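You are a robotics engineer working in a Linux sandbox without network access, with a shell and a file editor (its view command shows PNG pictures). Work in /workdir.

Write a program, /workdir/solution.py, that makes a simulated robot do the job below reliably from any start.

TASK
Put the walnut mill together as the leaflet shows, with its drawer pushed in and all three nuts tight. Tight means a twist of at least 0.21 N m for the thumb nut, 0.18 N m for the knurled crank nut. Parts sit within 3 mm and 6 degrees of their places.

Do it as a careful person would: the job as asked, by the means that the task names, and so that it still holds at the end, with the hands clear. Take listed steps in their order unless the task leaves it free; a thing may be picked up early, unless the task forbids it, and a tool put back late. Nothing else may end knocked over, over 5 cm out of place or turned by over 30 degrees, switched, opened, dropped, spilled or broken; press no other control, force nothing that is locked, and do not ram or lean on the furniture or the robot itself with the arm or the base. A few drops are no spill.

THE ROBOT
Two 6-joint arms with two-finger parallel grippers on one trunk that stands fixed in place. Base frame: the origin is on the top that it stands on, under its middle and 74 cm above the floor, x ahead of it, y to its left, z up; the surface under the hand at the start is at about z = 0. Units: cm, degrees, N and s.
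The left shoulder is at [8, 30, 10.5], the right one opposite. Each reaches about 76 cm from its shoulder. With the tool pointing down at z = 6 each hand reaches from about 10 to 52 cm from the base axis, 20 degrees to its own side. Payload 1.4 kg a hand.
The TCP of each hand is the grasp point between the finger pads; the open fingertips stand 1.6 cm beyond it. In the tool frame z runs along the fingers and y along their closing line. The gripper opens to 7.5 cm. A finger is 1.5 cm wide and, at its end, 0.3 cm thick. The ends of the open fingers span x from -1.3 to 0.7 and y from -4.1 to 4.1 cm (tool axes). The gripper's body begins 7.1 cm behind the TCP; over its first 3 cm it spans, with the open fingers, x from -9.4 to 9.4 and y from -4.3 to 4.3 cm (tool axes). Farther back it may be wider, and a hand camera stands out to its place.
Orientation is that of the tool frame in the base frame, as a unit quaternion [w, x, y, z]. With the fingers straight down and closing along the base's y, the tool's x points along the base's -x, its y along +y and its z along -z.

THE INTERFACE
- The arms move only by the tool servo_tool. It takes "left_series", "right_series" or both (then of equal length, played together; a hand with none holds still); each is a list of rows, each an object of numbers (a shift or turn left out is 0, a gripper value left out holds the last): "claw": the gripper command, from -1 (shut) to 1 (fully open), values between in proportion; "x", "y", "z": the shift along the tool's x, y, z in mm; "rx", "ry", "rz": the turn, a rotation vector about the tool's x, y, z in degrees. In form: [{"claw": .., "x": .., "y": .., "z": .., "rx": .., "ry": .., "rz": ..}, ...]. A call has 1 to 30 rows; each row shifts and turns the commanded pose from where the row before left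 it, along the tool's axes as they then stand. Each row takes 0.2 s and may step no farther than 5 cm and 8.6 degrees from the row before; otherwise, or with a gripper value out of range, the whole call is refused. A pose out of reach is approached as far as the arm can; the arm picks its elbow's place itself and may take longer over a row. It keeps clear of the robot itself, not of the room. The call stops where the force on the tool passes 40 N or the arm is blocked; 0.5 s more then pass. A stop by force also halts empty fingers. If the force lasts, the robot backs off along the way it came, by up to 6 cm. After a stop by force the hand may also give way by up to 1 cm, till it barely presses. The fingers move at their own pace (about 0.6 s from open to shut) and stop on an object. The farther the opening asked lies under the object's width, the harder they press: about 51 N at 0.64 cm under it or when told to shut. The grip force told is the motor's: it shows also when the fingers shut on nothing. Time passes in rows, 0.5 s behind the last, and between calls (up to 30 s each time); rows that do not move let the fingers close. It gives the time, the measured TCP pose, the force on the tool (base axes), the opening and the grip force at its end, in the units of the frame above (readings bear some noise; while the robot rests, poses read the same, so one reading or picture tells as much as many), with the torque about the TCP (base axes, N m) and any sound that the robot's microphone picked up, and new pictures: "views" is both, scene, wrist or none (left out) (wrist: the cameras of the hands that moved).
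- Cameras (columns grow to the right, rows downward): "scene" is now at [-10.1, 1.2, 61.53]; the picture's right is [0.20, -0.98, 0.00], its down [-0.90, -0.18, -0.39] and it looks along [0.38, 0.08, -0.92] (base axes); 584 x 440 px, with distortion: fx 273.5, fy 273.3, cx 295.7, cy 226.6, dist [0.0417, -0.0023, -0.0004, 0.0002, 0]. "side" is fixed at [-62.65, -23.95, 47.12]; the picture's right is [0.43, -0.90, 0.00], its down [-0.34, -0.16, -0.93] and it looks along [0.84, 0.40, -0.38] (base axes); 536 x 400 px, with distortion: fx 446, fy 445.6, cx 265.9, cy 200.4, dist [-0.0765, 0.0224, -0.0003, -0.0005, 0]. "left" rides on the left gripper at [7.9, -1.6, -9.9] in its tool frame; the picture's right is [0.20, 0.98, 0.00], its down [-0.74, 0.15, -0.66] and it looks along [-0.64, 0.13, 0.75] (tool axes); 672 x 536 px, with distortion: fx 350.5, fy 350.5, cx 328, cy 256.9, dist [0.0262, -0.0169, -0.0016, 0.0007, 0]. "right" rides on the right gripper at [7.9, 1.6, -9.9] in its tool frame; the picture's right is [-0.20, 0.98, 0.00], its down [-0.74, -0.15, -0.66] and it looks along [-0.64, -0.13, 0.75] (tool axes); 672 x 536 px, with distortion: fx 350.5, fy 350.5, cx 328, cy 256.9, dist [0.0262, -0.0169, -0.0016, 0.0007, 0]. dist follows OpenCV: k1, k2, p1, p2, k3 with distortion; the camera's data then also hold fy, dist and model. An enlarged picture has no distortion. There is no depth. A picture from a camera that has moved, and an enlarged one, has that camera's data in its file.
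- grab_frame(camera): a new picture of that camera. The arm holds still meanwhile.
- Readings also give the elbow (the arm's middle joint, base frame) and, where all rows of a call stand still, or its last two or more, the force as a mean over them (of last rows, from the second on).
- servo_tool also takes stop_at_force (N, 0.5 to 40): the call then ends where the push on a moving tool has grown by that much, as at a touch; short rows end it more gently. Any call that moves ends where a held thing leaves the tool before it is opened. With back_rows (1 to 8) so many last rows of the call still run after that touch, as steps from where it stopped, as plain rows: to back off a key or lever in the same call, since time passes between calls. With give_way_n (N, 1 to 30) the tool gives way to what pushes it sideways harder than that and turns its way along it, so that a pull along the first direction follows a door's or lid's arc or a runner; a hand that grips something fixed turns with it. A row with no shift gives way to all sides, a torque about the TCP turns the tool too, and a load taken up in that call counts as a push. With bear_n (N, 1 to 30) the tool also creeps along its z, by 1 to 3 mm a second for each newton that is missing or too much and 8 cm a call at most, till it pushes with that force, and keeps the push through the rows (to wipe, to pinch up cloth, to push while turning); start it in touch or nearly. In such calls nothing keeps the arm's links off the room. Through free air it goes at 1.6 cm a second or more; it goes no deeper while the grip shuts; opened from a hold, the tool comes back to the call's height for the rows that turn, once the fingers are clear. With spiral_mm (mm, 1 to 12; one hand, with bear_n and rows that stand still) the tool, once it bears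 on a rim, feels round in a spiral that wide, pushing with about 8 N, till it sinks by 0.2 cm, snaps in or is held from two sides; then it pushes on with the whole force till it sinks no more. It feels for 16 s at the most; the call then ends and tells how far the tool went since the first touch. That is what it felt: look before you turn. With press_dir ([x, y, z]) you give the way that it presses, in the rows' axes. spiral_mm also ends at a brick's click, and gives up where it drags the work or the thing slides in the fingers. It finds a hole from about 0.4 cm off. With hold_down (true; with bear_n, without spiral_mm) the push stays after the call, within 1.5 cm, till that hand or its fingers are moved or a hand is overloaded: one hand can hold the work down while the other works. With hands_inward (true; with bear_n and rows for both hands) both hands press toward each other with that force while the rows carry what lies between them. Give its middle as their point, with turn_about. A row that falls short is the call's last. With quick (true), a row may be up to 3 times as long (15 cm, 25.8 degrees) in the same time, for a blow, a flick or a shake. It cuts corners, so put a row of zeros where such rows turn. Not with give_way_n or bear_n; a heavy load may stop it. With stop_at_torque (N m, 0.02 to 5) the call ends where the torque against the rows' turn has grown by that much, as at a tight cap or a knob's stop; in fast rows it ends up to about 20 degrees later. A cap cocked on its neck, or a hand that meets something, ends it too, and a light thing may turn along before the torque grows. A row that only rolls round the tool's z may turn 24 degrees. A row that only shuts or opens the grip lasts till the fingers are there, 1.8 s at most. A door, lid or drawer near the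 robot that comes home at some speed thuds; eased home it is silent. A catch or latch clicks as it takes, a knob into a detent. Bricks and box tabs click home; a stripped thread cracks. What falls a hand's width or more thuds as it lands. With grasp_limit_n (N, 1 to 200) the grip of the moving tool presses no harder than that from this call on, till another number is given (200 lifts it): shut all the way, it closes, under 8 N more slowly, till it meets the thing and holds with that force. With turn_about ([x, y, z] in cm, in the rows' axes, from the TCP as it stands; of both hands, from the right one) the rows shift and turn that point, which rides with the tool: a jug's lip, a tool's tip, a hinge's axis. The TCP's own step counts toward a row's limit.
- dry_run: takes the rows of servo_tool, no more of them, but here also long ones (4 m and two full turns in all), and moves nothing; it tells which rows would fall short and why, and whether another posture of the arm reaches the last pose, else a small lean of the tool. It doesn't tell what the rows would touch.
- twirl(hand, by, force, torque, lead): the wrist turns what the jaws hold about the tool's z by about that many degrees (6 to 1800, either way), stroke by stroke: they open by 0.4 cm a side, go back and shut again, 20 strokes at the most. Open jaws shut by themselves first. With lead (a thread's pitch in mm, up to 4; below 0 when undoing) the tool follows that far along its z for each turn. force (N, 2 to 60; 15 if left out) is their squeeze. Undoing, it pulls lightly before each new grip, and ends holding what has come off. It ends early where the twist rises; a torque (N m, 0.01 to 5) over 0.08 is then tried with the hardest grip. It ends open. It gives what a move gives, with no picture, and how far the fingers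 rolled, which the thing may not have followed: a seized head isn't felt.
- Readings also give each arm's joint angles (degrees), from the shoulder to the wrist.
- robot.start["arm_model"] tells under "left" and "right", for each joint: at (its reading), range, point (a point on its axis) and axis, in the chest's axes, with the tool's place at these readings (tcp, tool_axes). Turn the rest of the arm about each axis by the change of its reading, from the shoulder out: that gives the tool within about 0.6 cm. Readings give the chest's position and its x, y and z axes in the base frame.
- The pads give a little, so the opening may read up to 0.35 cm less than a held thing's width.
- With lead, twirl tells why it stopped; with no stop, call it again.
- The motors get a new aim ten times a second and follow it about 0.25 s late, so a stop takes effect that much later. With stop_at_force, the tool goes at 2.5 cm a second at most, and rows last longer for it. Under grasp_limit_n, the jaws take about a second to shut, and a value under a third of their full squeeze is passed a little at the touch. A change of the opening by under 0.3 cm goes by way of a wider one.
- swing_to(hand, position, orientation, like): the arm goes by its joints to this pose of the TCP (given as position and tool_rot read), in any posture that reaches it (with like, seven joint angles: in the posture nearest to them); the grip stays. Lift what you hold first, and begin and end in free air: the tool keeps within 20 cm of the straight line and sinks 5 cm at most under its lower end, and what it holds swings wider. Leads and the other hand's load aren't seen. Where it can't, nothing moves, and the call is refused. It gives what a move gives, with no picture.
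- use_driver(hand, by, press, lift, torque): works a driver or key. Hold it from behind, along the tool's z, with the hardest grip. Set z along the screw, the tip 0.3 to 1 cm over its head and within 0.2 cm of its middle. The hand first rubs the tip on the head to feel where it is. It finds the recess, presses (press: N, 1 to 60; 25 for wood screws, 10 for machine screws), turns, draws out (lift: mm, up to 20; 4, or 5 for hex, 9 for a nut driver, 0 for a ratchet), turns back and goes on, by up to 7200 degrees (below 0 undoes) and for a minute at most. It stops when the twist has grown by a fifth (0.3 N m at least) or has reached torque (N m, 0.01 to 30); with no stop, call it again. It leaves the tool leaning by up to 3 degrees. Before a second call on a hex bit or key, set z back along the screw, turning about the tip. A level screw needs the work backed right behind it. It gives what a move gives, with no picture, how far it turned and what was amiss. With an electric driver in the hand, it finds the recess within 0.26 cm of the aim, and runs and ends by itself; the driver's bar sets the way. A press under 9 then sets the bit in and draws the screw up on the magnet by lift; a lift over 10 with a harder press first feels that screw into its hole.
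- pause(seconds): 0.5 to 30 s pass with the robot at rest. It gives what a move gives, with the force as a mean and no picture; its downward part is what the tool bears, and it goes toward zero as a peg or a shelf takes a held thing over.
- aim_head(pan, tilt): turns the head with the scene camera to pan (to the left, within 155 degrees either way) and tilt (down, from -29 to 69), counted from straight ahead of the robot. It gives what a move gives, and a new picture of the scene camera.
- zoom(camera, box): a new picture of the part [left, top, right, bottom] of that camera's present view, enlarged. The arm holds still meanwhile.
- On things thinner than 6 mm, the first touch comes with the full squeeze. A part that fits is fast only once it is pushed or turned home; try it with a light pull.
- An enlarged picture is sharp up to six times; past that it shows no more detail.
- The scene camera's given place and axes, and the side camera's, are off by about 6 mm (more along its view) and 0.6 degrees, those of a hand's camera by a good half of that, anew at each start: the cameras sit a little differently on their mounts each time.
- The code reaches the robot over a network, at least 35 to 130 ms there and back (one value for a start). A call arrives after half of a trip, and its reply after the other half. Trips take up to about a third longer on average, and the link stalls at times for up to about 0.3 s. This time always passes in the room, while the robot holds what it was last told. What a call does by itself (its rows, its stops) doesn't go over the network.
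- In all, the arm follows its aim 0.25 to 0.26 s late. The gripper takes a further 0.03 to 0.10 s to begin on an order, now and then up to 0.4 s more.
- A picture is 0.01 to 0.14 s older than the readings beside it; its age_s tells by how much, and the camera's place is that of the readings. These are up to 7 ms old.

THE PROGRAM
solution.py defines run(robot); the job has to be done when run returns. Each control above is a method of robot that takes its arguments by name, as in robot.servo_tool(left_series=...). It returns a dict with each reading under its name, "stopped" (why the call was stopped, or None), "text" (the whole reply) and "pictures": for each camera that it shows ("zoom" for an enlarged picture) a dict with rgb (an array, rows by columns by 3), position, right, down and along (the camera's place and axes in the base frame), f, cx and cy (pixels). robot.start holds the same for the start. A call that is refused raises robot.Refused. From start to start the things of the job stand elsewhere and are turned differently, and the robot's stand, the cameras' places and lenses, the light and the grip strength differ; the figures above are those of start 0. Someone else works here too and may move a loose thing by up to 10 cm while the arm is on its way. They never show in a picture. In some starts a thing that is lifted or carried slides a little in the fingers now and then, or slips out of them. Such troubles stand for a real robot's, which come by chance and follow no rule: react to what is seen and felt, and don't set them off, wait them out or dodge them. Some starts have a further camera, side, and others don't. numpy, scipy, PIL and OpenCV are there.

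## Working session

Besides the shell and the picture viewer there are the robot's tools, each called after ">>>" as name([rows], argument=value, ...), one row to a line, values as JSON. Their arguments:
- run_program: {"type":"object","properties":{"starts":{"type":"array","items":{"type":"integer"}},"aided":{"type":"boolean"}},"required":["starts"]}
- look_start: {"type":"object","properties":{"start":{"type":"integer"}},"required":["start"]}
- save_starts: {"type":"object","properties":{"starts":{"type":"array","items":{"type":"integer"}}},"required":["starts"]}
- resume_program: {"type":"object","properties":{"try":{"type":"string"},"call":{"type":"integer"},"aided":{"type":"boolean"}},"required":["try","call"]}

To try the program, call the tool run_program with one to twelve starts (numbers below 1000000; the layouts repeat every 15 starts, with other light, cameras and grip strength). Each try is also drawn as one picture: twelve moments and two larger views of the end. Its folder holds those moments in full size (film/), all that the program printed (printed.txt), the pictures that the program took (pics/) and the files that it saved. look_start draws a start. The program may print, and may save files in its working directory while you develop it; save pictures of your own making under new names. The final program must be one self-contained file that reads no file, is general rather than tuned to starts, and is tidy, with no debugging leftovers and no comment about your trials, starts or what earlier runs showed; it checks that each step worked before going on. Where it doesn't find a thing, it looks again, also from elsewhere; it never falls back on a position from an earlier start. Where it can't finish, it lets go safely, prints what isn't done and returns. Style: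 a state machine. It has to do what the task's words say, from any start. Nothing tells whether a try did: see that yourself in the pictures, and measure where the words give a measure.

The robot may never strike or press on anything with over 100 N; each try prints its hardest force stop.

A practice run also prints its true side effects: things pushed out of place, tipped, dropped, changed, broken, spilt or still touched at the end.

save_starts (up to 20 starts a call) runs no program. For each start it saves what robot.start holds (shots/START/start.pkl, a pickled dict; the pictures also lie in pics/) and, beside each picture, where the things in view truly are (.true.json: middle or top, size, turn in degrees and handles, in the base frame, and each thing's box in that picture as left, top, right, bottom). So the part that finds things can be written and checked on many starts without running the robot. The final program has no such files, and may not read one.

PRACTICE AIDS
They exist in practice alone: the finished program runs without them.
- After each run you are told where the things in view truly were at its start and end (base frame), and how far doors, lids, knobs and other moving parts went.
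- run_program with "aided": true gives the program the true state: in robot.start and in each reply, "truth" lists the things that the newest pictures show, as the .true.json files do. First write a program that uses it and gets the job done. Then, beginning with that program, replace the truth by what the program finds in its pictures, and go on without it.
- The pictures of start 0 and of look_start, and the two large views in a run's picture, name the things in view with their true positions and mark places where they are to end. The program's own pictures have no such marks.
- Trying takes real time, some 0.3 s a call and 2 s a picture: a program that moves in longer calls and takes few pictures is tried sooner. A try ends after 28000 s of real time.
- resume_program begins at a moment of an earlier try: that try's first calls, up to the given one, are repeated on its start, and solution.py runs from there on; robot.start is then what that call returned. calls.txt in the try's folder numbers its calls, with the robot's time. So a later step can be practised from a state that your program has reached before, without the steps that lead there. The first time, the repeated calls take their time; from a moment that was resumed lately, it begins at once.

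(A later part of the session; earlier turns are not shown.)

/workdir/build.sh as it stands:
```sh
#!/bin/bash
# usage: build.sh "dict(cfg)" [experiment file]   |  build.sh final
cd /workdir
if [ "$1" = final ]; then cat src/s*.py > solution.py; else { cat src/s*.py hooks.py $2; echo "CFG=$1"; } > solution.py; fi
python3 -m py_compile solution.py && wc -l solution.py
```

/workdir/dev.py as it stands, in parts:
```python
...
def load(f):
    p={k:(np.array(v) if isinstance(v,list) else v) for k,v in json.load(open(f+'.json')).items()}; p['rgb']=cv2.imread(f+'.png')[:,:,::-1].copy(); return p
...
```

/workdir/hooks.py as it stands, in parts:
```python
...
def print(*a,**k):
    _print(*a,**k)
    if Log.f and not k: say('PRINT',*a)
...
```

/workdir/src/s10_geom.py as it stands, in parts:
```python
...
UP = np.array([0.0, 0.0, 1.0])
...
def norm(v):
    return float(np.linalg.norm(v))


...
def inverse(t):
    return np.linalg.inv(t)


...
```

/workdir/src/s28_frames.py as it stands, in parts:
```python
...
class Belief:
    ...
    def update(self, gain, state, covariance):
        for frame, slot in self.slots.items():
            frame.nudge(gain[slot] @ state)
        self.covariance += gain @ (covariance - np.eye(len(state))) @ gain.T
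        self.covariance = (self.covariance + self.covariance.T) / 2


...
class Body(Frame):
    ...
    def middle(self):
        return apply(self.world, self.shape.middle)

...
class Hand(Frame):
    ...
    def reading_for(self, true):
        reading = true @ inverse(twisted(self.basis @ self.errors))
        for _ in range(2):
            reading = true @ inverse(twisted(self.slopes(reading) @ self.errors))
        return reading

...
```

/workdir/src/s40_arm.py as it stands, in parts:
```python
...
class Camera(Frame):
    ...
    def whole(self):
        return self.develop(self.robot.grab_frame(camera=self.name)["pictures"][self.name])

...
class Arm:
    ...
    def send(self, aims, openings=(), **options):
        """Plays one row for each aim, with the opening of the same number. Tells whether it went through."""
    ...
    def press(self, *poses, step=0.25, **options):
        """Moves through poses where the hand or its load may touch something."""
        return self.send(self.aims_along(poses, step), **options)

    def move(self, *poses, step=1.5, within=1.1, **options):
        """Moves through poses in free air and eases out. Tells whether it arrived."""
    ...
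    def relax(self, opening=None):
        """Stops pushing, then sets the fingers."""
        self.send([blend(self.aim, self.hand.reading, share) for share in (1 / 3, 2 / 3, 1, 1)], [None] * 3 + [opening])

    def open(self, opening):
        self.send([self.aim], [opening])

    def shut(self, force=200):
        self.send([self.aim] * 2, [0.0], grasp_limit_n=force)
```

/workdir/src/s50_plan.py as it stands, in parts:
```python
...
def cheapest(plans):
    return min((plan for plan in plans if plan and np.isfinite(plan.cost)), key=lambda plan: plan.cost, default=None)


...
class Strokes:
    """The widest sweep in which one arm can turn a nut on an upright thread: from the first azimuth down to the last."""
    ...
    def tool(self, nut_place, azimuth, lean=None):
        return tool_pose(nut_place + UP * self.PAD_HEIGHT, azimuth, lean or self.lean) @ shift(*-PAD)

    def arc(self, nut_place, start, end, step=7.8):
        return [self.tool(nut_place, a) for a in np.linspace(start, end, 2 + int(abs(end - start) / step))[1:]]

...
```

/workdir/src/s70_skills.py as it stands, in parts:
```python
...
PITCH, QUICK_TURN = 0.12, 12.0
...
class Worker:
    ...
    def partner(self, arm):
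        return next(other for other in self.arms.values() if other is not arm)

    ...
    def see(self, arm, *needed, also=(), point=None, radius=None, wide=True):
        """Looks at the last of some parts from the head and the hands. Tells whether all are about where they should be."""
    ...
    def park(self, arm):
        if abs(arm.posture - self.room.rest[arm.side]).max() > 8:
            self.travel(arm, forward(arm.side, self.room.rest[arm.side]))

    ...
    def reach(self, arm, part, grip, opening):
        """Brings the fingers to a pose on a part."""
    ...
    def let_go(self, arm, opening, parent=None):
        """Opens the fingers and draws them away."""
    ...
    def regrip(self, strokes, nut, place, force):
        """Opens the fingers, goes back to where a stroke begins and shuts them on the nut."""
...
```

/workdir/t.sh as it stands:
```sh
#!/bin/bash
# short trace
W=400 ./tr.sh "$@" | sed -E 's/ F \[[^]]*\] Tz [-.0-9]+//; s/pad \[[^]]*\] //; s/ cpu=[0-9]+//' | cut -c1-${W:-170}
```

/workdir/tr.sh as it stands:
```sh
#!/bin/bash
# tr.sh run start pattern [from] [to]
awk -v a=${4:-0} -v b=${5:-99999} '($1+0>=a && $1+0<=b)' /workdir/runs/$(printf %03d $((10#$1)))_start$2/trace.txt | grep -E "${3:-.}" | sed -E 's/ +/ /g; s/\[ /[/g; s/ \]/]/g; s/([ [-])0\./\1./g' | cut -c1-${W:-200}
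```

```bash
cd /workdir && ls runs/022_start30 runs/025_start37; grep '!!' runs/025_start37/trace.txt | head; grep -h '!!' runs/02[0-4]_*/trace.txt | sed -E 's/^[0-9]+ +!! //; s/[0-9.]+/N/g' | sort | uniq -c | sort -rn | cut -c1-200; for s in 30 31 33 37; do ./t.sh 022 $s 'STATE screw' ; done; W=140 ./tr.sh 025 37 'press<curve' | cut -d' ' -f1,5-
```

```text
runs/022_start30:
calls.txt
ck
film
film.png
log.pkl
look
pics
printed.txt
solution.py
trace.txt

runs/025_start37:
calls.txt
ck
film
film.png
log.pkl
look
pics
printed.txt
solution.py
trace.txt
     19 stopped in row N (right hand): the torque grew by the amount asked; the commanded pose is now the measured one
     13 stopped in row N (left hand): the torque grew by the amount asked; the commanded pose is now the measured one
      2 stopped in row N (right hand): the held thing left the tool; the commanded pose is now the measured one
664 STATE screw thumb nut t=1447 
790 STATE screw thumb nut t=1878 
460 STATE screw thumb nut t=948 
597 STATE screw thumb nut t=1374 
483 STATE screw thumb nut t=999 
601 STATE screw thumb nut t=1385 
438 STATE screw thumb nut t=936 
564 STATE screw thumb nut t=1352 
799 pad [45.3 2.82 18.09] lag [.08 .05 -.14] w 2.86 F [-3.4 .9 1.3] Tz .38 
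802 pad [45.29 2.79 18.07] lag [.07 .02 -.15] w 2.83 F [-2.2 .7 -.7] Tz .42 
805 pad [45.28 2.77 18.05] lag [.07 -. -.17] w 2.83 F [-4.4 2.7 -3.7] Tz .5 
808 pad [45.31 2.82 18.1] lag [.1 .05 -.12] w 2.83 F [2.7 -5.5 3.] Tz .83 
811 pad [45.35 2.81 18.1] lag [.13 .04 -.12] w 2.86 F [6.4 -8.6 5.5] Tz 1.11 
814 pad [45.42 2.72 18.05] lag [.21 -.05 -.17] w 2.86 F [-1.5 -2.8 .1] Tz 1.07 
817 pad [45.47 2.66 18.03] lag [.25 -.1 -.19] w 2.86 F [. -3.1 1.4] Tz .97 
820 pad [45.58 2.63 18.03] lag [.36 -.15 -.18] w 2.86 F [-.7 -2.9 -1.3] Tz .83 
823 pad [45.53 2.63 18.03] lag [.32 -.14 -.19] w 2.81 F [-1.9 -.5 .3] Tz .72 
826 pad [45.63 2.61 18.05] lag [.41 -.16 -.16] w 2.78 F [.4 -3.2 .6] Tz .82 
829 pad [45.62 2.6 18.06] lag [.41 -.17 -.15] w 2.81 F [4. -6.3 1.9] Tz 1.26 
832 pad [45.62 2.54 18.01] lag [.41 -.23 -.19] w 2.83 F [-2.8 -1.8 .4] Tz 1.27 
835 pad [45.55 2.58 18.01] lag [.34 -.19 -.19] w 2.86 F [-2.6 -1.4 .2] Tz 1.13 
838 pad [45.37 2.51 17.97] lag [.16 -.26 -.24] w 2.86 F [-6.8 .2 .1] Tz .97 
841 pad [45.36 2.66 17.98] lag [.16 -.11 -.22] w 2.86 F [-3.2 . -.3] Tz .86 
844 pad [45.35 2.58 18.02] lag [.15 -.19 -.19] w 2.83 F [-1.1 -1. .8] Tz .72 
867 pad [35.91 8.05 18.12] lag [-.01 . -.12] w 2.89 F [.1 -3.7 1.3] Tz .68 
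870 pad [35.95 8.05 18.13] lag [.03 .01 -.11] w 2.86 F [4.5 -8.2 5.1] Tz .71 
873 pad [36.06 8.1 18.11] lag [.13 .05 -.14] w 2.86 F [.8 -1.8 .6] Tz .59 
876 pad [36.11 8.05 18.1] lag [.18 .01 -.14] w 2.81 F [1.2 -2.3 2.] Tz .65 
879 pad [36.29 8.15 18.09] lag [.36 .1 -.15] w 2.81 F [3.4 -8.5 5.2] Tz .96 
882 pad [36.3 8.07 18.07] lag [.37 .02 -.17] w 2.81 F [1.1 -5.1 1.4] Tz .92 
885 pad [36.32 7.97 18.02] lag [.39 -.07 -.22] w 2.83 F [-.2 -1.8 3.8] Tz .88 
888 pad [36.31 8.03 18.06] lag [.38 -.01 -.18] w 2.86 F [3.2 -4.5 2.5] Tz .71 
891 pad [36.35 8.16 18.03] lag [.43 .11 -.21] w 2.86 F [-1.9 -.4 -1.] Tz 1.03 
894 pad [36.28 8.09 18.02] lag [.36 .04 -.22] w 2.86 F [4.7 -5.1 2.8] Tz .41 
897 pad [36.25 8.01 18.01] lag [.33 -.04 -.23] w 2.86 F [2.3 -2.5 1.4] Tz .26 
900 pad [36.31 8.1 17.99] lag [.38 .05 -.25] w 2.86 F [-3.5 1.7 .3] Tz .21 
903 pad [36.3 8.05 18.02] lag [.38 -. -.22] w 2.86 F [6.4 -6.1 4.6] Tz .45 
906 pad [36.25 7.97 18.01] lag [.33 -.08 -.22] w 2.86 F [2.1 -2.1 1.4] Tz .36 
909 pad [36.27 8.05 17.99] lag [.36 -. -.24] w 2.86 F [-2.6 -1.6 -.6] Tz .81 
912 pad [36.2 7.96 17.99] lag [.28 -.1 -.24] w 2.86 F [3. -3.6 .7] Tz .3 
915 pad [36.19 7.96 17.99] lag [.27 -.09 -.24] w 2.86 F [2.8 -2.7 1.] Tz .25 
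918 pad [36.18 7.97 17.98] lag [.27 -.08 -.25] w 2.86 F [.3 -1.3 -.9] Tz .47 
921 pad [36.17 7.95 18.01] lag [.25 -.1 -.21] w 2.86 F [-3.3 -2.8 .3] Tz .87 
924 pad [36.04 7.94 18.02] lag [.13 -.11 -.21] w 2.86 F [-2.3 -1.4 1.4] Tz .71 
927 pad [36. 8.07 18.05] lag [.09 .02 -.18] w 2.86 F [-.6 -3.6 1.] Tz .88 
930 pad [35.96 8.09 17.97] lag [.06 .03 -.26] w 2.81 F [-3.8 -2.2 -.3] Tz .84 
933 pad [35.94 8.02 17.95] lag [.03 -.03 -.29] w 2.81 F [-1.6 -.4 -.5] Tz .3 
936 pad [35.93 7.98 18.] lag [.02 -.07 -.24] w 2.81 F [-1.7 -.9 .8] Tz .28 
939 pad [35.94 7.98 18.03] lag [.04 -.07 -.2] w 2.81 F [-6. -2.2 -.5] Tz .74 
```

```bash
cd /workdir && cat > /tmp/a.py <<'E'
import pickle,glob,collections,re
K=collections.Counter(); T=collections.Counter()
for f in glob.glob('runs/0[12]*/log.pkl'):
    try: L=pickle.load(open(f,'rb'))
    except Exception as e: continue
    for x in L:
        r=x[3] if isinstance(x[3],dict) else x[2]
        if not isinstance(r,dict): continue
        K.update(r.keys())
        for l in r.get('text','').split('\n'): T[re.sub(r'-?[0-9.]+','N',l)[:150]]+=1
print(K)
for k,v in T.most_common(): print(v,k)
L=pickle.load(open('runs/025_start37/log.pkl','rb'))
for n,name,k,r in L:
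    if n==896: print([t for t in r['truth'] if 'nut' in t['name'] or 'bridge' in t['name']])
E
python3 /tmp/a.py; cat runs/025_start37/calls.txt | sed -n 895,899p | cut -c1-200
```

```text
Counter({'stopped': 11663, 'text': 11663, 'clock': 7156, 'left_position': 7156, 'left_tool_rot': 7156, 'left_ft_force': 7156, 'left_torque': 7156, 'left_gripper_width': 7156, 'left_finger_force': 7156, 'left_joint angles': 7156, 'left_elbow': 7156, 'right_position': 7156, 'right_tool_rot': 7156, 'right_ft_force': 7156, 'right_torque': 7156, 'right_gripper_width': 7156, 'right_finger_force': 7156, 'right_joint angles': 7156, 'right_elbow': 7156, 'chest position': 7156, 'chest axes': 7156, 'head pan, tilt': 7156, 'truth': 5982, "left joints allow a turn about the tool's z of": 4552, "right joints allow a turn about the tool's z of": 2418, 'left_mean force': 1021, 'right_mean force': 1021, 'taken': 940, '2.93 times; it has an f, cx and cy of its own': 100, '6.04 times; it has an f, cx and cy of its own': 98, '2.92 times; it has an f, cx and cy of its own': 97, '6.05 times; it has an f, cx and cy of its own': 73, 'stops so far': 71, '6.03 times; it has an f, cx and cy of its own': 62, '6.06 times; it has an f, cx and cy of its own': 60, '3.05 times; it has an f, cx and cy of its own': 54, '2.90 times; it has an f, cx and cy of its own': 52, '3.02 times; it has an f, cx and cy of its own': 52, '5.99 times; it has an f, cx and cy of its own': 50, '5.97 times; it has an f, cx and cy of its own': 49, '6.00 times; it has an f, cx and cy of its own': 47, '6.08 times; it has an f, cx and cy of its own': 46, '3.04 times; it has an f, cx and cy of its own': 45, '6.01 times; it has an f, cx and cy of its own': 43, '6.02 times; it has an f, cx and cy of its own': 43, '4.82 times; it has an f, cx and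 cy of its own': 43, '1.63 times; it has an f, cx and cy of its own': 43, '5.98 times; it has an f, cx and cy of its own': 41, '2.91 times; it has an f, cx and cy of its own': 40, '6.09 times; it has an f, cx and cy of its own': 38, '1.86 times; it has an f, cx and cy of its own': 35, '6.07 times; it has an f, cx and cy of its own': 34, '3.03 times; it has an f, cx and cy of its own': 33, '1.84 times; it has an f, cx and cy of its own': 32, '3.01 times; it has an f, cx and cy of its own': 31, '2.52 times; it has an f, cx and cy of its own': 29, '6.10 times; it has an f, cx and cy of its own': 29, '1.85 times; it has an f, cx and cy of its own': 24, '1.26 times; it has an f, cx and cy of its own': 22, '2.94 times; it has an f, cx and cy of its own': 22, '1.24 times; it has an f, cx and cy of its own': 19, '1.51 times; it has an f, cx and cy of its own': 19, '3.06 times; it has an f, cx and cy of its own': 19, '1.22 times; it has an f, cx and cy of its own': 18, '6.11 times; it has an f, cx and cy of its own': 17, '2.54 times; it has an f, cx and cy of its own': 16, '1.21 times; it has an f, cx and cy of its own': 16, '1.50 times; it has an f, cx and cy of its own': 15, '1.87 times; it has an f, cx and cy of its own': 15, '1.27 times; it has an f, cx and cy of its own': 15, '2.25 times; it has an f, cx and cy of its own': 15, '1.72 times; it has an f, cx and cy of its own': 14, '2.48 times; it has an f, cx and cy of its own': 14, '1.78 times; it has an f, cx and cy of its own': 13, '1.59 times; it has an f, cx and cy of its own': 13, '3.23 times; it has an f, cx and cy of its own': 13, '2.33 times; it has an f, cx and cy of its own': 13, '3.00 times; it has an f, cx and cy of its own': 13, '1.58 times; it has an f, cx and cy of its own': 13, '2.39 times; it has an f, cx and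 cy of its own': 13, '2.78 times; it has an f, cx and cy of its own': 12, '2.30 times; it has an f, cx and cy of its own': 12, '2.37 times; it has an f, cx and cy of its own': 12, '1.29 times; it has an f, cx and cy of its own': 12, '1.56 times; it has an f, cx and cy of its own': 12, '1.52 times; it has an f, cx and cy of its own': 12, '1.80 times; it has an f, cx and cy of its own': 12, '2.62 times; it has an f, cx and cy of its own': 12, '1.30 times; it has an f, cx and cy of its own': 11, '1.25 times; it has an f, cx and cy of its own': 11, '5.86 times; it has an f, cx and cy of its own': 11, '1.83 times; it has an f, cx and cy of its own': 11, '1.65 times; it has an f, cx and cy of its own': 11, '1.43 times; it has an f, cx and cy of its own': 11, '2.14 times; it has an f, cx and cy of its own': 11, '2.19 times; it has an f, cx and cy of its own': 11, '1.31 times; it has an f, cx and cy of its own': 11, '2.38 times; it has an f, cx and cy of its own': 11, '1.82 times; it has an f, cx and cy of its own': 11, '3.64 times; it has an f, cx and cy of its own': 11, '1.99 times; it has an f, cx and cy of its own': 11, '1.53 times; it has an f, cx and cy of its own': 11, '3.21 times; it has an f, cx and cy of its own': 11, '2.40 times; it has an f, cx and cy of its own': 11, '1.91 times; it has an f, cx and cy of its own': 10, '2.29 times; it has an f, cx and cy of its own': 10, '2.18 times; it has an f, cx and cy of its own': 10, '3.22 times; it has an f, cx and cy of its own': 10, '5.84 times; it has an f, cx and cy of its own': 10, '1.64 times; it has an f, cx and cy of its own': 10, '1.32 times; it has an f, cx and cy of its own': 10, '2.22 times; it has an f, cx and cy of its own': 10, '1.61 times; it has an f, cx and cy of its own': 10, '2.44 times; it has an f, cx and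 cy of its own': 10, '5.58 times; it has an f, cx and cy of its own': 10, '3.07 times; it has an f, cx and cy of its own': 10, 'stopped in row 3 (right hand)': 10, '6.12 times; it has an f, cx and cy of its own': 9, '1.71 times; it has an f, cx and cy of its own': 9, '1.44 times; it has an f, cx and cy of its own': 9, '1.40 times; it has an f, cx and cy of its own': 9, '1.45 times; it has an f, cx and cy of its own': 9, '5.09 times; it has an f, cx and cy of its own': 9, '1.90 times; it has an f, cx and cy of its own': 9, '5.43 times; it has an f, cx and cy of its own': 9, '2.16 times; it has an f, cx and cy of its own': 9, '1.48 times; it has an f, cx and cy of its own': 9, '1.49 times; it has an f, cx and cy of its own': 9, '2.10 times; it has an f, cx and cy of its own': 9, '1.88 times; it has an f, cx and cy of its own': 9, '1.20 times; it has an f, cx and cy of its own': 9, '1.66 times; it has an f, cx and cy of its own': 8, '2.88 times; it has an f, cx and cy of its own': 8, '1.23 times; it has an f, cx and cy of its own': 8, '5.85 times; it has an f, cx and cy of its own': 8, '1.92 times; it has an f, cx and cy of its own': 8, '3.40 times; it has an f, cx and cy of its own': 8, '1.70 times; it has an f, cx and cy of its own': 8, '5.37 times; it has an f, cx and cy of its own': 8, '2.07 times; it has an f, cx and cy of its own': 8, '5.48 times; it has an f, cx and cy of its own': 8, '2.87 times; it has an f, cx and cy of its own': 8, '1.93 times; it has an f, cx and cy of its own': 8, '2.61 times; it has an f, cx and cy of its own': 8, '5.19 times; it has an f, cx and cy of its own': 8, '1.96 times; it has an f, cx and cy of its own': 8, '1.39 times; it has an f, cx and cy of its own': 8, '1.34 times; it has an f, cx and cy of its own': 8, '1.47 times; it has an f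, cx and cy of its own': 8, '2.12 times; it has an f, cx and cy of its own': 8, '2.24 times; it has an f, cx and cy of its own': 8, '1.77 times; it has an f, cx and cy of its own': 8, '3.19 times; it has an f, cx and cy of its own': 7, '2.59 times; it has an f, cx and cy of its own': 7, '2.32 times; it has an f, cx and cy of its own': 7, '4.98 times; it has an f, cx and cy of its own': 7, '5.05 times; it has an f, cx and cy of its own': 7, '3.51 times; it has an f, cx and cy of its own': 7, '5.57 times; it has an f, cx and cy of its own': 7, '4.65 times; it has an f, cx and cy of its own': 7, '2.53 times; it has an f, cx and cy of its own': 7, '1.57 times; it has an f, cx and cy of its own': 7, '3.47 times; it has an f, cx and cy of its own': 7, '3.38 times; it has an f, cx and cy of its own': 7, '1.28 times; it has an f, cx and cy of its own': 7, '5.54 times; it has an f, cx and cy of its own': 7, '3.52 times; it has an f, cx and cy of its own': 7, '2.95 times; it has an f, cx and cy of its own': 7, '1.75 times; it has an f, cx and cy of its own': 7, '4.87 times; it has an f, cx and cy of its own': 7, '4.93 times; it has an f, cx and cy of its own': 7, '5.81 times; it has an f, cx and cy of its own': 7, '2.67 times; it has an f, cx and cy of its own': 7, '2.66 times; it has an f, cx and cy of its own': 7, '2.20 times; it has an f, cx and cy of its own': 7, '2.31 times; it has an f, cx and cy of its own': 7, '2.23 times; it has an f, cx and cy of its own': 7, '1.76 times; it has an f, cx and cy of its own': 7, '2.08 times; it has an f, cx and cy of its own': 7, '2.74 times; it has an f, cx and cy of its own': 7, '3.60 times; it has an f, cx and cy of its own': 7, '3.41 times; it has an f, cx and cy of its own': 7, '5.63 times; it has an f, cx and cy of its own': 7, '2.84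 times; it has an f, cx and cy of its own': 7, '2.42 times; it has an f, cx and cy of its own': 7, '2.21 times; it has an f, cx and cy of its own': 7, '4.54 times; it has an f, cx and cy of its own': 7, '4.76 times; it has an f, cx and cy of its own': 6, '1.54 times; it has an f, cx and cy of its own': 6, '3.34 times; it has an f, cx and cy of its own': 6, '1.81 times; it has an f, cx and cy of its own': 6, '2.06 times; it has an f, cx and cy of its own': 6, '5.33 times; it has an f, cx and cy of its own': 6, '1.69 times; it has an f, cx and cy of its own': 6, '3.43 times; it has an f, cx and cy of its own': 6, '1.89 times; it has an f, cx and cy of its own': 6, '2.26 times; it has an f, cx and cy of its own': 6, '2.03 times; it has an f, cx and cy of its own': 6, '2.34 times; it has an f, cx and cy of its own': 6, '2.83 times; it has an f, cx and cy of its own': 6, '2.65 times; it has an f, cx and cy of its own': 6, 'stopped in row 2 (right hand)': 6, 'arm_model': 6, '2.76 times; it has an f, cx and cy of its own': 6, '5.62 times; it has an f, cx and cy of its own': 6, '1.67 times; it has an f, cx and cy of its own': 6, '1.46 times; it has an f, cx and cy of its own': 6, '2.73 times; it has an f, cx and cy of its own': 6, '5.15 times; it has an f, cx and cy of its own': 6, '3.62 times; it has an f, cx and cy of its own': 6, '2.85 times; it has an f, cx and cy of its own': 6, '5.75 times; it has an f, cx and cy of its own': 6, '2.89 times; it has an f, cx and cy of its own': 6, '5.91 times; it has an f, cx and cy of its own': 6, '3.12 times; it has an f, cx and cy of its own': 6, '2.02 times; it has an f, cx and cy of its own': 6, '3.39 times; it has an f, cx and cy of its own': 6, '1.60 times; it has an f, cx and cy of its own': 6, '2.11 times; it has an f, cx and cy of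 its own': 5, '3.13 times; it has an f, cx and cy of its own': 5, '1.68 times; it has an f, cx and cy of its own': 5, '4.40 times; it has an f, cx and cy of its own': 5, '1.62 times; it has an f, cx and cy of its own': 5, '3.63 times; it has an f, cx and cy of its own': 5, '4.88 times; it has an f, cx and cy of its own': 5, '3.45 times; it has an f, cx and cy of its own': 5, '2.80 times; it has an f, cx and cy of its own': 5, '5.07 times; it has an f, cx and cy of its own': 5, '2.13 times; it has an f, cx and cy of its own': 5, '1.74 times; it has an f, cx and cy of its own': 5, '1.79 times; it has an f, cx and cy of its own': 5, 'left hand out of reach, approached as far as the arm can': 5, '2.09 times; it has an f, cx and cy of its own': 5, '2.47 times; it has an f, cx and cy of its own': 5, '4.28 times; it has an f, cx and cy of its own': 5, '4.62 times; it has an f, cx and cy of its own': 5, '5.24 times; it has an f, cx and cy of its own': 5, '5.42 times; it has an f, cx and cy of its own': 5, '5.28 times; it has an f, cx and cy of its own': 5, '2.05 times; it has an f, cx and cy of its own': 5, '4.51 times; it has an f, cx and cy of its own': 5, '3.10 times; it has an f, cx and cy of its own': 5, 'stopped in row 3 (left hand)': 5, '3.42 times; it has an f, cx and cy of its own': 5, '5.88 times; it has an f, cx and cy of its own': 5, '2.64 times; it has an f, cx and cy of its own': 5, '3.37 times; it has an f, cx and cy of its own': 5, '4.16 times; it has an f, cx and cy of its own': 5, '5.92 times; it has an f, cx and cy of its own': 5, '5.41 times; it has an f, cx and cy of its own': 5, '3.54 times; it has an f, cx and cy of its own': 5, '4.37 times; it has an f, cx and cy of its own': 4, '4.90 times; it has an f, cx and cy of its own': 4, '4.44 times; it has an f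, cx and cy of its own': 4, '1.41 times; it has an f, cx and cy of its own': 4, '4.69 times; it has an f, cx and cy of its own': 4, '3.32 times; it has an f, cx and cy of its own': 4, '2.60 times; it has an f, cx and cy of its own': 4, '4.70 times; it has an f, cx and cy of its own': 4, '4.24 times; it has an f, cx and cy of its own': 4, '5.10 times; it has an f, cx and cy of its own': 4, '2.27 times; it has an f, cx and cy of its own': 4, '1.97 times; it has an f, cx and cy of its own': 4, '5.77 times; it has an f, cx and cy of its own': 4, '5.55 times; it has an f, cx and cy of its own': 4, '3.82 times; it has an f, cx and cy of its own': 4, '3.87 times; it has an f, cx and cy of its own': 4, '5.95 times; it has an f, cx and cy of its own': 4, '3.27 times; it has an f, cx and cy of its own': 4, '2.43 times; it has an f, cx and cy of its own': 4, '4.92 times; it has an f, cx and cy of its own': 4, '4.97 times; it has an f, cx and cy of its own': 4, '3.20 times; it has an f, cx and cy of its own': 4, '5.69 times; it has an f, cx and cy of its own': 4, '2.63 times; it has an f, cx and cy of its own': 4, '2.82 times; it has an f, cx and cy of its own': 4, '5.01 times; it has an f, cx and cy of its own': 4, '1.42 times; it has an f, cx and cy of its own': 4, '3.09 times; it has an f, cx and cy of its own': 4, '1.35 times; it has an f, cx and cy of its own': 4, '5.49 times; it has an f, cx and cy of its own': 4, '2.69 times; it has an f, cx and cy of its own': 4, '4.71 times; it has an f, cx and cy of its own': 4, '4.56 times; it has an f, cx and cy of its own': 4, '5.72 times; it has an f, cx and cy of its own': 4, '4.60 times; it has an f, cx and cy of its own': 4, '3.14 times; it has an f, cx and cy of its own': 4, '5.47 times; it has an f, cx and cy of its own': 4, '2.57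 times; it has an f, cx and cy of its own': 4, '3.25 times; it has an f, cx and cy of its own': 4, '4.84 times; it has an f, cx and cy of its own': 4, '2.77 times; it has an f, cx and cy of its own': 4, '3.56 times; it has an f, cx and cy of its own': 4, '4.34 times; it has an f, cx and cy of its own': 4, '5.94 times; it has an f, cx and cy of its own': 4, '1.38 times; it has an f, cx and cy of its own': 3, '2.70 times; it has an f, cx and cy of its own': 3, '4.52 times; it has an f, cx and cy of its own': 3, '4.68 times; it has an f, cx and cy of its own': 3, '3.29 times; it has an f, cx and cy of its own': 3, '4.38 times; it has an f, cx and cy of its own': 3, '4.48 times; it has an f, cx and cy of its own': 3, '1.36 times; it has an f, cx and cy of its own': 3, '3.76 times; it has an f, cx and cy of its own': 3, '4.14 times; it has an f, cx and cy of its own': 3, '3.85 times; it has an f, cx and cy of its own': 3, '6.15 times; it has an f, cx and cy of its own': 3, '5.22 times; it has an f, cx and cy of its own': 3, '5.16 times; it has an f, cx and cy of its own': 3, '2.51 times; it has an f, cx and cy of its own': 3, '3.08 times; it has an f, cx and cy of its own': 3, '5.76 times; it has an f, cx and cy of its own': 3, '2.49 times; it has an f, cx and cy of its own': 3, '3.66 times; it has an f, cx and cy of its own': 3, '5.60 times; it has an f, cx and cy of its own': 3, '5.52 times; it has an f, cx and cy of its own': 3, '4.75 times; it has an f, cx and cy of its own': 3, '3.72 times; it has an f, cx and cy of its own': 3, '5.93 times; it has an f, cx and cy of its own': 3, '3.61 times; it has an f, cx and cy of its own': 3, '5.29 times; it has an f, cx and cy of its own': 3, '4.85 times; it has an f, cx and cy of its own': 3, '2.35 times; it has an f, cx and cy of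 its own': 3, '2.36 times; it has an f, cx and cy of its own': 3, '5.45 times; it has an f, cx and cy of its own': 3, '2.45 times; it has an f, cx and cy of its own': 3, '5.70 times; it has an f, cx and cy of its own': 3, '2.41 times; it has an f, cx and cy of its own': 3, '5.18 times; it has an f, cx and cy of its own': 3, '5.53 times; it has an f, cx and cy of its own': 3, '1.37 times; it has an f, cx and cy of its own': 3, '5.38 times; it has an f, cx and cy of its own': 3, '2.72 times; it has an f, cx and cy of its own': 3, '3.58 times; it has an f, cx and cy of its own': 3, 'stopped in row 2 (left hand)': 3, '1.95 times; it has an f, cx and cy of its own': 3, '2.17 times; it has an f, cx and cy of its own': 3, '3.35 times; it has an f, cx and cy of its own': 3, '3.17 times; it has an f, cx and cy of its own': 3, '3.80 times; it has an f, cx and cy of its own': 3, '4.13 times; it has an f, cx and cy of its own': 3, '4.08 times; it has an f, cx and cy of its own': 3, '4.53 times; it has an f, cx and cy of its own': 3, '2.15 times; it has an f, cx and cy of its own': 3, '4.83 times; it has an f, cx and cy of its own': 3, '3.53 times; it has an f, cx and cy of its own': 3, '1.55 times; it has an f, cx and cy of its own': 3, '2.58 times; it has an f, cx and cy of its own': 3, '4.73 times; it has an f, cx and cy of its own': 3, '1.98 times; it has an f, cx and cy of its own': 3, '3.16 times; it has an f, cx and cy of its own': 3, '4.57 times; it has an f, cx and cy of its own': 2, '4.61 times; it has an f, cx and cy of its own': 2, '1.73 times; it has an f, cx and cy of its own': 2, '5.14 times; it has an f, cx and cy of its own': 2, '4.80 times; it has an f, cx and cy of its own': 2, '3.49 times; it has an f, cx and cy of its own': 2, '4.01 times; it has an f, cx and cy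 of its own': 2, '2.79 times; it has an f, cx and cy of its own': 2, '3.30 times; it has an f, cx and cy of its own': 2, '2.86 times; it has an f, cx and cy of its own': 2, '4.19 times; it has an f, cx and cy of its own': 2, '4.26 times; it has an f, cx and cy of its own': 2, '4.11 times; it has an f, cx and cy of its own': 2, '5.27 times; it has an f, cx and cy of its own': 2, '5.68 times; it has an f, cx and cy of its own': 2, '3.48 times; it has an f, cx and cy of its own': 2, '2.28 times; it has an f, cx and cy of its own': 2, '5.02 times; it has an f, cx and cy of its own': 2, '4.47 times; it has an f, cx and cy of its own': 2, '5.00 times; it has an f, cx and cy of its own': 2, '2.96 times; it has an f, cx and cy of its own': 2, '5.50 times; it has an f, cx and cy of its own': 2, 'stopped in row 6 (right hand)': 2, '4.67 times; it has an f, cx and cy of its own': 2, '5.40 times; it has an f, cx and cy of its own': 2, '3.59 times; it has an f, cx and cy of its own': 2, '2.99 times; it has an f, cx and cy of its own': 2, '5.44 times; it has an f, cx and cy of its own': 2, 'the right forearm leant on something, up to 7 N': 2, '4.81 times; it has an f, cx and cy of its own': 2, '4.89 times; it has an f, cx and cy of its own': 2, '2.68 times; it has an f, cx and cy of its own': 2, '5.35 times; it has an f, cx and cy of its own': 2, '5.71 times; it has an f, cx and cy of its own': 2, '5.64 times; it has an f, cx and cy of its own': 2, '5.31 times; it has an f, cx and cy of its own': 2, 'stopped in row 6 (left hand)': 2, '5.90 times; it has an f, cx and cy of its own': 2, '6.16 times; it has an f, cx and cy of its own': 2, '6.18 times; it has an f, cx and cy of its own': 2, '3.24 times; it has an f, cx and cy of its own': 2, '2.98 times; it has an f, cx and cy of its own':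 2, 'stopped in row 7 (left hand)': 2, '1.33 times; it has an f, cx and cy of its own': 2, '5.79 times; it has an f, cx and cy of its own': 2, '5.78 times; it has an f, cx and cy of its own': 2, '1.94 times; it has an f, cx and cy of its own': 2, '4.42 times; it has an f, cx and cy of its own': 2, '4.63 times; it has an f, cx and cy of its own': 2, '2.55 times; it has an f, cx and cy of its own': 2, '4.36 times; it has an f, cx and cy of its own': 2, '4.39 times; it has an f, cx and cy of its own': 2, '5.04 times; it has an f, cx and cy of its own': 2, '3.93 times; it has an f, cx and cy of its own': 2, '2.81 times; it has an f, cx and cy of its own': 2, '2.75 times; it has an f, cx and cy of its own': 2, '4.72 times; it has an f, cx and cy of its own': 2, '4.86 times; it has an f, cx and cy of its own': 2, '4.06 times; it has an f, cx and cy of its own': 2, '4.27 times; it has an f, cx and cy of its own': 2, '2.50 times; it has an f, cx and cy of its own': 2, '3.78 times; it has an f, cx and cy of its own': 2, '5.17 times; it has an f, cx and cy of its own': 2, '5.23 times; it has an f, cx and cy of its own': 2, '2.00 times; it has an f, cx and cy of its own': 2, '5.96 times; it has an f, cx and cy of its own': 2, '2.46 times; it has an f, cx and cy of its own': 2, '5.82 times; it has an f, cx and cy of its own': 2, '5.74 times; it has an f, cx and cy of its own': 2, '5.06 times; it has an f, cx and cy of its own': 2, '4.10 times; it has an f, cx and cy of its own': 2, '3.11 times; it has an f, cx and cy of its own': 1, '3.67 times; it has an f, cx and cy of its own': 1, '6.13 times; it has an f, cx and cy of its own': 1, '3.31 times; it has an f, cx and cy of its own': 1, '3.46 times; it has an f, cx and cy of its own': 1, '6.17 times; it has an f, cx and cy of its own':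 1, '4.00 times; it has an f, cx and cy of its own': 1, 'stopped in row 14 (left hand)': 1, '3.74 times; it has an f, cx and cy of its own': 1, '6.14 times; it has an f, cx and cy of its own': 1, '4.91 times; it has an f, cx and cy of its own': 1, '3.84 times; it has an f, cx and cy of its own': 1, '5.36 times; it has an f, cx and cy of its own': 1, '2.97 times; it has an f, cx and cy of its own': 1, '5.39 times; it has an f, cx and cy of its own': 1, 'the right forearm leant on something, up to 12 N': 1, 'the right forearm leant on something, up to 11 N': 1, 'the right forearm leant on something, up to 4 N': 1, 'the right forearm leant on something, up to 10 N': 1, 'the right forearm leant on something, up to 6 N': 1, '5.59 times; it has an f, cx and cy of its own': 1, '3.97 times; it has an f, cx and cy of its own': 1, 'right hand out of reach, approached as far as the arm can': 1, '4.94 times; it has an f, cx and cy of its own': 1, '5.34 times; it has an f, cx and cy of its own': 1, 'stopped in row 10 (left hand)': 1, '3.99 times; it has an f, cx and cy of its own': 1, '3.57 times; it has an f, cx and cy of its own': 1, '4.04 times; it has an f, cx and cy of its own': 1, '5.89 times; it has an f, cx and cy of its own': 1, '4.35 times; it has an f, cx and cy of its own': 1, '3.36 times; it has an f, cx and cy of its own': 1, '4.18 times; it has an f, cx and cy of its own': 1, '5.21 times; it has an f, cx and cy of its own': 1, 'stopped in row 25 (left hand)': 1, 'stopped in row 26 (left hand)': 1, 'stopped in row 29 (left hand)': 1, 'stopped in row 30 (left hand)': 1, '3.50 times; it has an f, cx and cy of its own': 1, '4.33 times; it has an f, cx and cy of its own': 1, '4.50 times; it has an f, cx and cy of its own': 1, '4.64 times; it has an f, cx and cy of its own':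 1, '3.68 times; it has an f, cx and cy of its own': 1, '4.03 times; it has an f, cx and cy of its own': 1, '4.02 times; it has an f, cx and cy of its own': 1, '6.23 times; it has an f, cx and cy of its own': 1, '6.24 times; it has an f, cx and cy of its own': 1, '3.71 times; it has an f, cx and cy of its own': 1, '5.12 times; it has an f, cx and cy of its own': 1, '5.65 times; it has an f, cx and cy of its own': 1, '3.83 times; it has an f, cx and cy of its own': 1, '2.56 times; it has an f, cx and cy of its own': 1, '3.96 times; it has an f, cx and cy of its own': 1, '5.73 times; it has an f, cx and cy of its own': 1, '5.51 times; it has an f, cx and cy of its own': 1, '5.67 times; it has an f, cx and cy of its own': 1, '5.56 times; it has an f, cx and cy of its own': 1, '4.77 times; it has an f, cx and cy of its own': 1, '5.32 times; it has an f, cx and cy of its own': 1, '4.99 times; it has an f, cx and cy of its own': 1, '4.25 times; it has an f, cx and cy of its own': 1, '3.33 times; it has an f, cx and cy of its own': 1, 'stopped in row 11 (left hand)': 1, '3.15 times; it has an f, cx and cy of its own': 1, '3.70 times; it has an f, cx and cy of its own': 1, '4.45 times; it has an f, cx and cy of its own': 1, 'stopped in row 5 (left hand)': 1, 'stopped in row 7 (right hand)': 1, '3.18 times; it has an f, cx and cy of its own': 1, '4.49 times; it has an f, cx and cy of its own': 1, '4.21 times; it has an f, cx and cy of its own': 1, '3.89 times; it has an f, cx and cy of its own': 1, 'stopped in row 1 (right hand)': 1, 'stopped in row 28 (right hand)': 1, '5.20 times; it has an f, cx and cy of its own': 1, '5.13 times; it has an f, cx and cy of its own': 1, '4.55 times; it has an f, cx and cy of its own': 1, '4.05 times; it has an f, cx and cy of its own': 1, 'stopped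 in row 5 (right hand)': 1, 'stopped in row 8 (left hand)': 1, '4.43 times; it has an f, cx and cy of its own': 1})
7156 clock: N
7156 left_position: [N, N, N]
7156 left_tool_rot: [N, N, N, N]
7156 left_ft_force: [N, N, N]
7156 left_torque: [N, N, N]
7156 left_gripper_width: N
7156 left_finger_force: N
7156 left_joint angles: [N, N, N, N, N, N, N]
7156 left_elbow: [N, N, N]
7156 right_position: [N, N, N]
7156 right_tool_rot: [N, N, N, N]
7156 right_ft_force: [N, N, N]
7156 right_torque: [N, N, N]
7156 right_gripper_width: N
7156 right_finger_force: N
7156 right_joint angles: [N, N, N, N, N, N, N]
7156 right_elbow: [N, N, N]
7156 chest position: [N, N, N]
7156 chest axes: [[N, N, N], [N, N, N], [N, N, N]]
7156 head pan, tilt: [N, N]
4552 left joints allow a turn about the tool's z of: [N, N]
3567 N times; it has an f, cx and cy of its own
2418 right joints allow a turn about the tool's z of: [N, N]
1021 left_mean force: [N, N, N]
1021 right_mean force: [N, N, N]
940 taken
65 stops so far: N, the hardest at N N
19 stopped in row N (right hand): the torque grew by the amount asked; the commanded pose is now the measured one
15 stopped in row N (left hand): the torque grew by the amount asked; the commanded pose is now the measured one
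7 the right forearm leant on something, up to N N
6 stops so far: N
5 stopped in row N (left hand): the force on the tool passed its limit at N N (the readings are from after the stop); the commanded pose is now the meas
3 left hand out of reach, approached as far as the arm can: row N (row N: the arm would meet the robot's body; short by N cm and N degrees)
2 stopped in row N (right hand): the held thing left the tool; the commanded pose is now the measured one
1 left hand out of reach, approached as far as the arm can: row N (row N: joint N, N at its end (N is at the shoulder); short by N cm and N degrees)
1 left hand out of reach, approached as far as the arm can: row N (row N: joint N at its end (N is at the shoulder); short by N cm and N degrees)
1 right hand out of reach, approached as far as the arm can: row N (row N: joint N at its end (N is at the shoulder); short by N cm and N degrees)
1 stopped in row N (left hand): the held thing left the tool; the commanded pose is now the measured one
1 stopped in row N (right hand): the arm was blocked; the commanded pose is now the measured one
[{'name': 'walnut mill base', 'centre': [41.7, 8.0, 9.4], 'size': [15.0, 18.0, 18.8], 'yaw': 148.0, 'tilt': 0, 'foot_top_z': [0.0, 18.8]}, {'name': 'bridge bar', 'centre': [40.5, 5.9, 16.5], 'size': [13.6, 3.0, 1.0], 'yaw': 147.0, 'tilt': 0, 'foot_top_z': [16.0, 17.0]}, {'name': 'thumb nut', 'centre': [35.9, 8.7, 17.7], 'size': [3.0, 3.0, 1.4], 'yaw': 12.0, 'tilt': 0, 'foot_top_z': [17.0, 18.4]}, {'name': 'thumb nut', 'centre': [44.9, 3.1, 17.7], 'size': [3.0, 3.0, 1.4], 'yaw': -170.0, 'tilt': 0, 'foot_top_z': [17.0, 18.4]}, {'name': 'knurled crank nut', 'centre': [17.2, 22.9, 0.7], 'size': [2.6, 2.6, 1.4], 'yaw': -54.0, 'tilt': 0, 'foot_top_z': [0.0, 1.4]}, {'name': 'bag of walnuts',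 'centre': [20.5, -38.9, 9.5], 'size': [13.5, 5.2, 19.0], 'yaw': -147.0, 'tilt': 0, 'foot_top_z': [0.0, 19.0]}]
895 1247.5 s servo_tool
896 1247.5 s grab_frame
897 1248.5 s servo_tool
898 1249.7 s servo_tool
899 1249.7 s grab_frame
```

```bash
cd /workdir && cat > exp/x4.py <<'E'
def curve(s,R):
    A,B=[p for p in s.parts if p.kind.name=='thumb nut']
    def work(nut,undo,do):
        st=cheapest(Strokes(s.room,a,nut,nut.place) for a in s.arms.values()); arm=st.arm
        s.park(s.partner(arm)); s.reach(arm,nut,inverse(nut.world)@st.tool(nut.place,st.entry),st.opening)
        arm.move(*st.arc(nut.place,st.entry,st.first)); s.see(arm,s.mill,nut,radius=4,wide=False); place=nut.place
        def yaw():
            arm.camera.whole(); T=[t for t in R.truth if t['name']=='thumb nut']; M=[t['yaw'] for t in R.truth if 'base' in t['name']]
            return round(min(T,key=lambda t:norm(t['centre']-nut.middle))['yaw']-(M[0]-150 if M else 0)) if T else None
        o=f'nut {place} yaw {yaw()} undo:'
        for k in range(math.ceil(undo/(st.first-st.last))):
            arm.relax(st.opening); arm.move(*st.arc(place,st.azimuth,st.last)); arm.shut(200)
            if k==0:
                for az in st.last+4*np.arange(1,11): arm.press(st.tool(place,az)); o+=f' {yaw()}:{100*arm.twist:.0f}'
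            arm.press(*st.arc(place,st.azimuth,st.first),step=2); o+=f' |{yaw()}:{100*arm.twist:.0f}'
        print(o); o='do:'
        while do>0:
            s.regrip(st,nut,place,200); o+=' |'
            for az in np.arange(st.first-6,st.last-1,-6):
                arm.press(st.tool(place,az+3),st.tool(place,az)); txt=arm.reply['text']; o+=f' {yaw()}:{100*arm.twist:.0f}'+'CRACK'*('crack' in txt); do-=6
                if do<=0: break
        print(o)
        arm.relax(st.opening); arm.move(*st.arc(place+.3*UP,st.azimuth,st.entry)); s.let_go(arm,st.opening)
    work(A,700,0); work(B,100,300)
E
./build.sh "dict(exp='curve',resume='/workdir/runs/022_start37/ck/0783_choose.pkl')" exp/x4.py
```

```text
2838 solution.py
```

>>> resume_program(try="022_start37", call=783, aided=true)

```text
start 37: the program ran to its end; ended at 1367 s after 243 calls; force stops 0; side effects: none; picture: runs/026_start37/film.png
truly, at the start (base frame, cm): walnut mill base middle [41.8, 8.0, 9.4], turned 150.0 degrees; nut drawer middle [43.7, 35.6, 2.3], turned -153.0 degrees; burr ring middle [26.3, 25.6, 1.0], turned 71.0 degrees; burr spindle middle [24.8, 14.9, 1.2], turned 127.0 degrees; mill hopper middle [64.3, 29.5, 2.7], turned 124.0 degrees; bridge bar middle [36.6, -27.3, 0.5], turned 169.0 degrees; brass bushing middle [37.0, 25.5, 1.1], turned -28.0 degrees; mill crank middle [13.8, -5.0, 2.2], turned 54.0 degrees; thumb nut middle [16.3, 5.8, 0.7], turned 120.0 degrees; thumb nut middle [6.6, -14.4, 0.7], turned 100.0 degrees; knurled crank nut middle [17.2, 22.9, 0.7], turned -54.0 degrees; bag of walnuts middle [20.5, -38.9, 9.5], turned -147.0 degrees; spindle block middle [30.1, -6.0, 1.5], turned -135.0 degrees; leaflet middle [60.4, -5.5,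 13.3], turned -138.0 degrees; tea tin middle [2.5, -59.8, 5.8], turned -124.0 degrees
truly, at the end (base frame, cm): walnut mill base middle [41.8, 8.1, 9.4], turned 148.0 degrees; burr ring middle [40.5, 6.0, 10.8], turned -32.0 degrees; burr spindle middle [40.5, 6.1, 14.1], turned 2.0 degrees; mill hopper middle [40.4, 6.0, 13.4], turned 47.0 degrees; bridge bar middle [40.4, 6.1, 16.6], turned 149.0 degrees; brass bushing middle [40.4, 6.1, 17.2], turned -106.0 degrees; mill crank middle [16.0, -9.6, 2.2], turned 19.0 degrees; thumb nut middle [36.0, 8.9, 17.6], turned -63.0 degrees; thumb nut middle [45.0, 3.2, 18.0], turned -151.0 degrees; knurled crank nut middle [17.2, 22.9, 0.7], turned -54.0 degrees; bag of walnuts middle [20.5, -38.9, 9.5], turned -147.0 degrees; spindle block middle [30.1, -6.0, 1.5], turned -135.0 degrees; leaflet middle [60.4, -5.5, 13.3], turned -138.0 degrees
nut [45.21  2.77 17.03] yaw -157 undo: -156:-28 -152:-45 -149:-37 -145:-34 -141:-28 -137:-39 -133:-42 -129:-28 -125:-26 -121:-49 |-93:-20 |-26:-25 |40:-13 |107:-19 |172:-17 |-121:-19 |-54:-15 |13:-20 |79:-22 |144:-22 |-150:-10
do:
nut [35.96  8.02 17.04] yaw 25 undo: 28:-11 31:-17 36:-13 40:-18 43:-17 48:-13 51:-13 56:-15 60:-10 64:-14 |144:-15
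do: | 139:8 133:11 127:12 121:13 115:6 109:11 103:9 97:13 91:11 85:16 79:20 73:15 68:21 61:20 55:12 49:15 43:11 38:12 31:31 25:24 | 21:20 15:39 9:41 4:40 -2:61 -7:65 -13:62 -18:70 -21:77 -22:71 -24:87 -29:91 -34:107 -39:109 -45:106 -49:109 -53:124 -54:100 -54:88 -55:77 | -55:60 -56:130 -58:132 -58:103 -58:118 -59:83 -59:77 -60:113 -60:115 -61:115
```

```bash
cd /workdir && cat > exp/x5.py <<'E'
def _turn_nut(s,st,nut,seat,twist):
    arm=st.arm; R=s.robot
    def yaw():
        arm.camera.whole(); T=[t for t in R.truth if t['name']=='thumb nut']
        if not T: return '?',None
        t=min(T,key=lambda t:norm(t['centre']-nut.middle)); return round(t['yaw']),t['centre'][2]
    o='run:'; z=nut.middle[2]
    for k in range(34):
        place=seat+UP*(z-17.7); s.regrip(st,nut,place,30)
        ok=arm.send([arm.hand.reading_for(t) for t in st.arc(place-.2*UP,st.first,st.last,QUICK_TURN)],quick=True,stop_at_torque=.2)
        y,zz=yaw(); z=zz or z; o+=f' {y}/{z}:{100*arm.twist:.0f}'+'!'*(not ok)
        if (not ok and z<17.85) or z<17.35: break
    print(o)
    def fine(n):
        o='do:'
        while n>0:
            s.regrip(st,nut,place,200); o+=' |'
            for az in np.arange(st.first-6,st.last-1,-6):
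                arm.press(st.tool(place,az+3),st.tool(place,az)); txt=arm.reply['text']; o+=f' {yaw()[0]}:{100*arm.twist:.0f}'+'CRACK'*('crack' in txt); n-=6
                if n<=0: break
        print(o,yaw())
    fine(150)
    arm.relax(st.opening); arm.move(*st.arc(place,st.azimuth,st.last)); o=f'undo {yaw()}'; R.pause(seconds=20); o+=f' {yaw()}'; arm.shut(200)
    for az in np.arange(st.last+6,st.first,6): arm.press(st.tool(place,az)); o+=f' {yaw()[0]}:{100*arm.twist:.0f}'
    print(o); fine(120)
    raise KeyboardInterrupt
Worker.turn_nut=_turn_nut
E
./build.sh "dict(first=6,until='s.setbacks>=4 or time.time()-t0>1500')" exp/x5.py
```

```text
2841 solution.py
```

>>> run_program(starts=[3], aided=true)

```text
start 3: the program ran to its end; ended at 543 s after 499 calls; force stops 0; side effects: mill nut is still touched; picture: runs/027_start3/film.png
truly, at the start (base frame, cm): walnut mill base middle [34.8, 4.0, 9.4], turned 128.0 degrees; nut drawer middle [52.6, 46.2, 2.3], turned -70.0 degrees; burr ring middle [44.8, 30.8, 1.0], turned 67.0 degrees; burr spindle middle [22.1, 20.7, 1.2], turned 120.0 degrees; mill hopper middle [66.4, 17.9, 2.7], turned -32.0 degrees; bridge bar middle [12.7, -13.4, 0.5], turned -14.0 degrees; brass bushing middle [65.0, 40.0, 1.1], turned 149.0 degrees; mill crank middle [-6.1, -9.6, 2.2], turned -27.0 degrees; thumb nut middle [28.9, -25.7, 0.7], turned -150.0 degrees; thumb nut middle [13.9, 9.9, 0.7], turned 34.0 degrees; knurled crank nut middle [44.4, 17.9, 0.7], turned -1.0 degrees; spindle block middle [26.5, -9.5, 1.5], turned -135.0 degrees; bag of walnuts middle [17.0, -42.4, 9.5], turned -147.0 degrees; leaflet middle [53.8, -10.3, 13.3], turned -131.0 degrees; cinnamon tin middle [82.7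, 23.3, 6.4], turned -124.0 degrees
truly, at the end (base frame, cm): walnut mill base middle [29.1, -0.7, 9.4], turned 60.0 degrees; nut drawer middle [52.6, 46.2, 2.3], turned -70.0 degrees; burr ring middle [44.8, 30.8, 1.0], turned 67.0 degrees; burr spindle middle [22.1, 20.7, 1.2], turned 120.0 degrees; mill hopper middle [66.4, 17.9, 2.7], turned -32.0 degrees; bridge bar middle [12.7, -13.4, 0.5], turned -14.0 degrees; brass bushing middle [65.0, 40.0, 1.1], turned 149.0 degrees; mill crank middle [-6.1, -9.6, 2.2], turned -27.0 degrees; thumb nut middle [28.9, -25.7, 0.7], turned -150.0 degrees; thumb nut middle [29.5, 5.1, 17.7], turned -60.0 degrees; knurled crank nut middle [44.4, 17.9, 0.7], turned -1.0 degrees; spindle block middle [24.7, -11.0, 1.5], turned -118.0 degrees; leaflet middle [53.8, -10.3, 13.3], turned -131.0 degrees; bag of walnuts middle [17.0, -42.4, 9.5], turned -147.0 degrees
run: -113/18.4:14 127/18.4:19 7/18.3:21 -114/18.3:9 126/18.2:16 5/18.2:17 -115/18.2:14 124/18.1:22 3/18.1:13 -117/18.0:17 122/18.0:14 3/17.9:12 -117/17.9:17 123/17.9:14 3/17.8:15 -117/17.8:19 123/17.7:15 12/17.7:-25!
screw: the fingers met something at the thumb nut
run: -6/17.7:-31!
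screw: the fingers missed the thumb nut
run: -54/17.7:-10!
do: | -54:99 -54:102 -54:103 -54:62 -54:47 -54:77 -57:107 -60:95 -60:80 -60:57 -60:46 -60:84 -60:110 -60:70 -60:74 -60:18 | -60:51 -60:81 -60:98 -60:107 -60:66 -60:47 -60:73 -60:107 -60:79 (-60, 17.7)
undo (-60, 17.7) (-60, 17.7) -57:-47 -50:-33 -45:-18 -38:-27 -32:-17 -26:-11 -20:-12 -14:-14 -8:-9 -2:-4 4:-10 10:-9 16:-18 22:-20 28:-11 34:-7
do: | 29:16 23:17 17:15 11:11 5:7 -1:6 -7:14 -13:13 -19:13 -24:8 -31:11 -36:6 -42:16 -48:32 -54:33 -60:23 | -60:52 -60:79 -60:97 -60:106 (-60, 17.7)
until 6 1143
```

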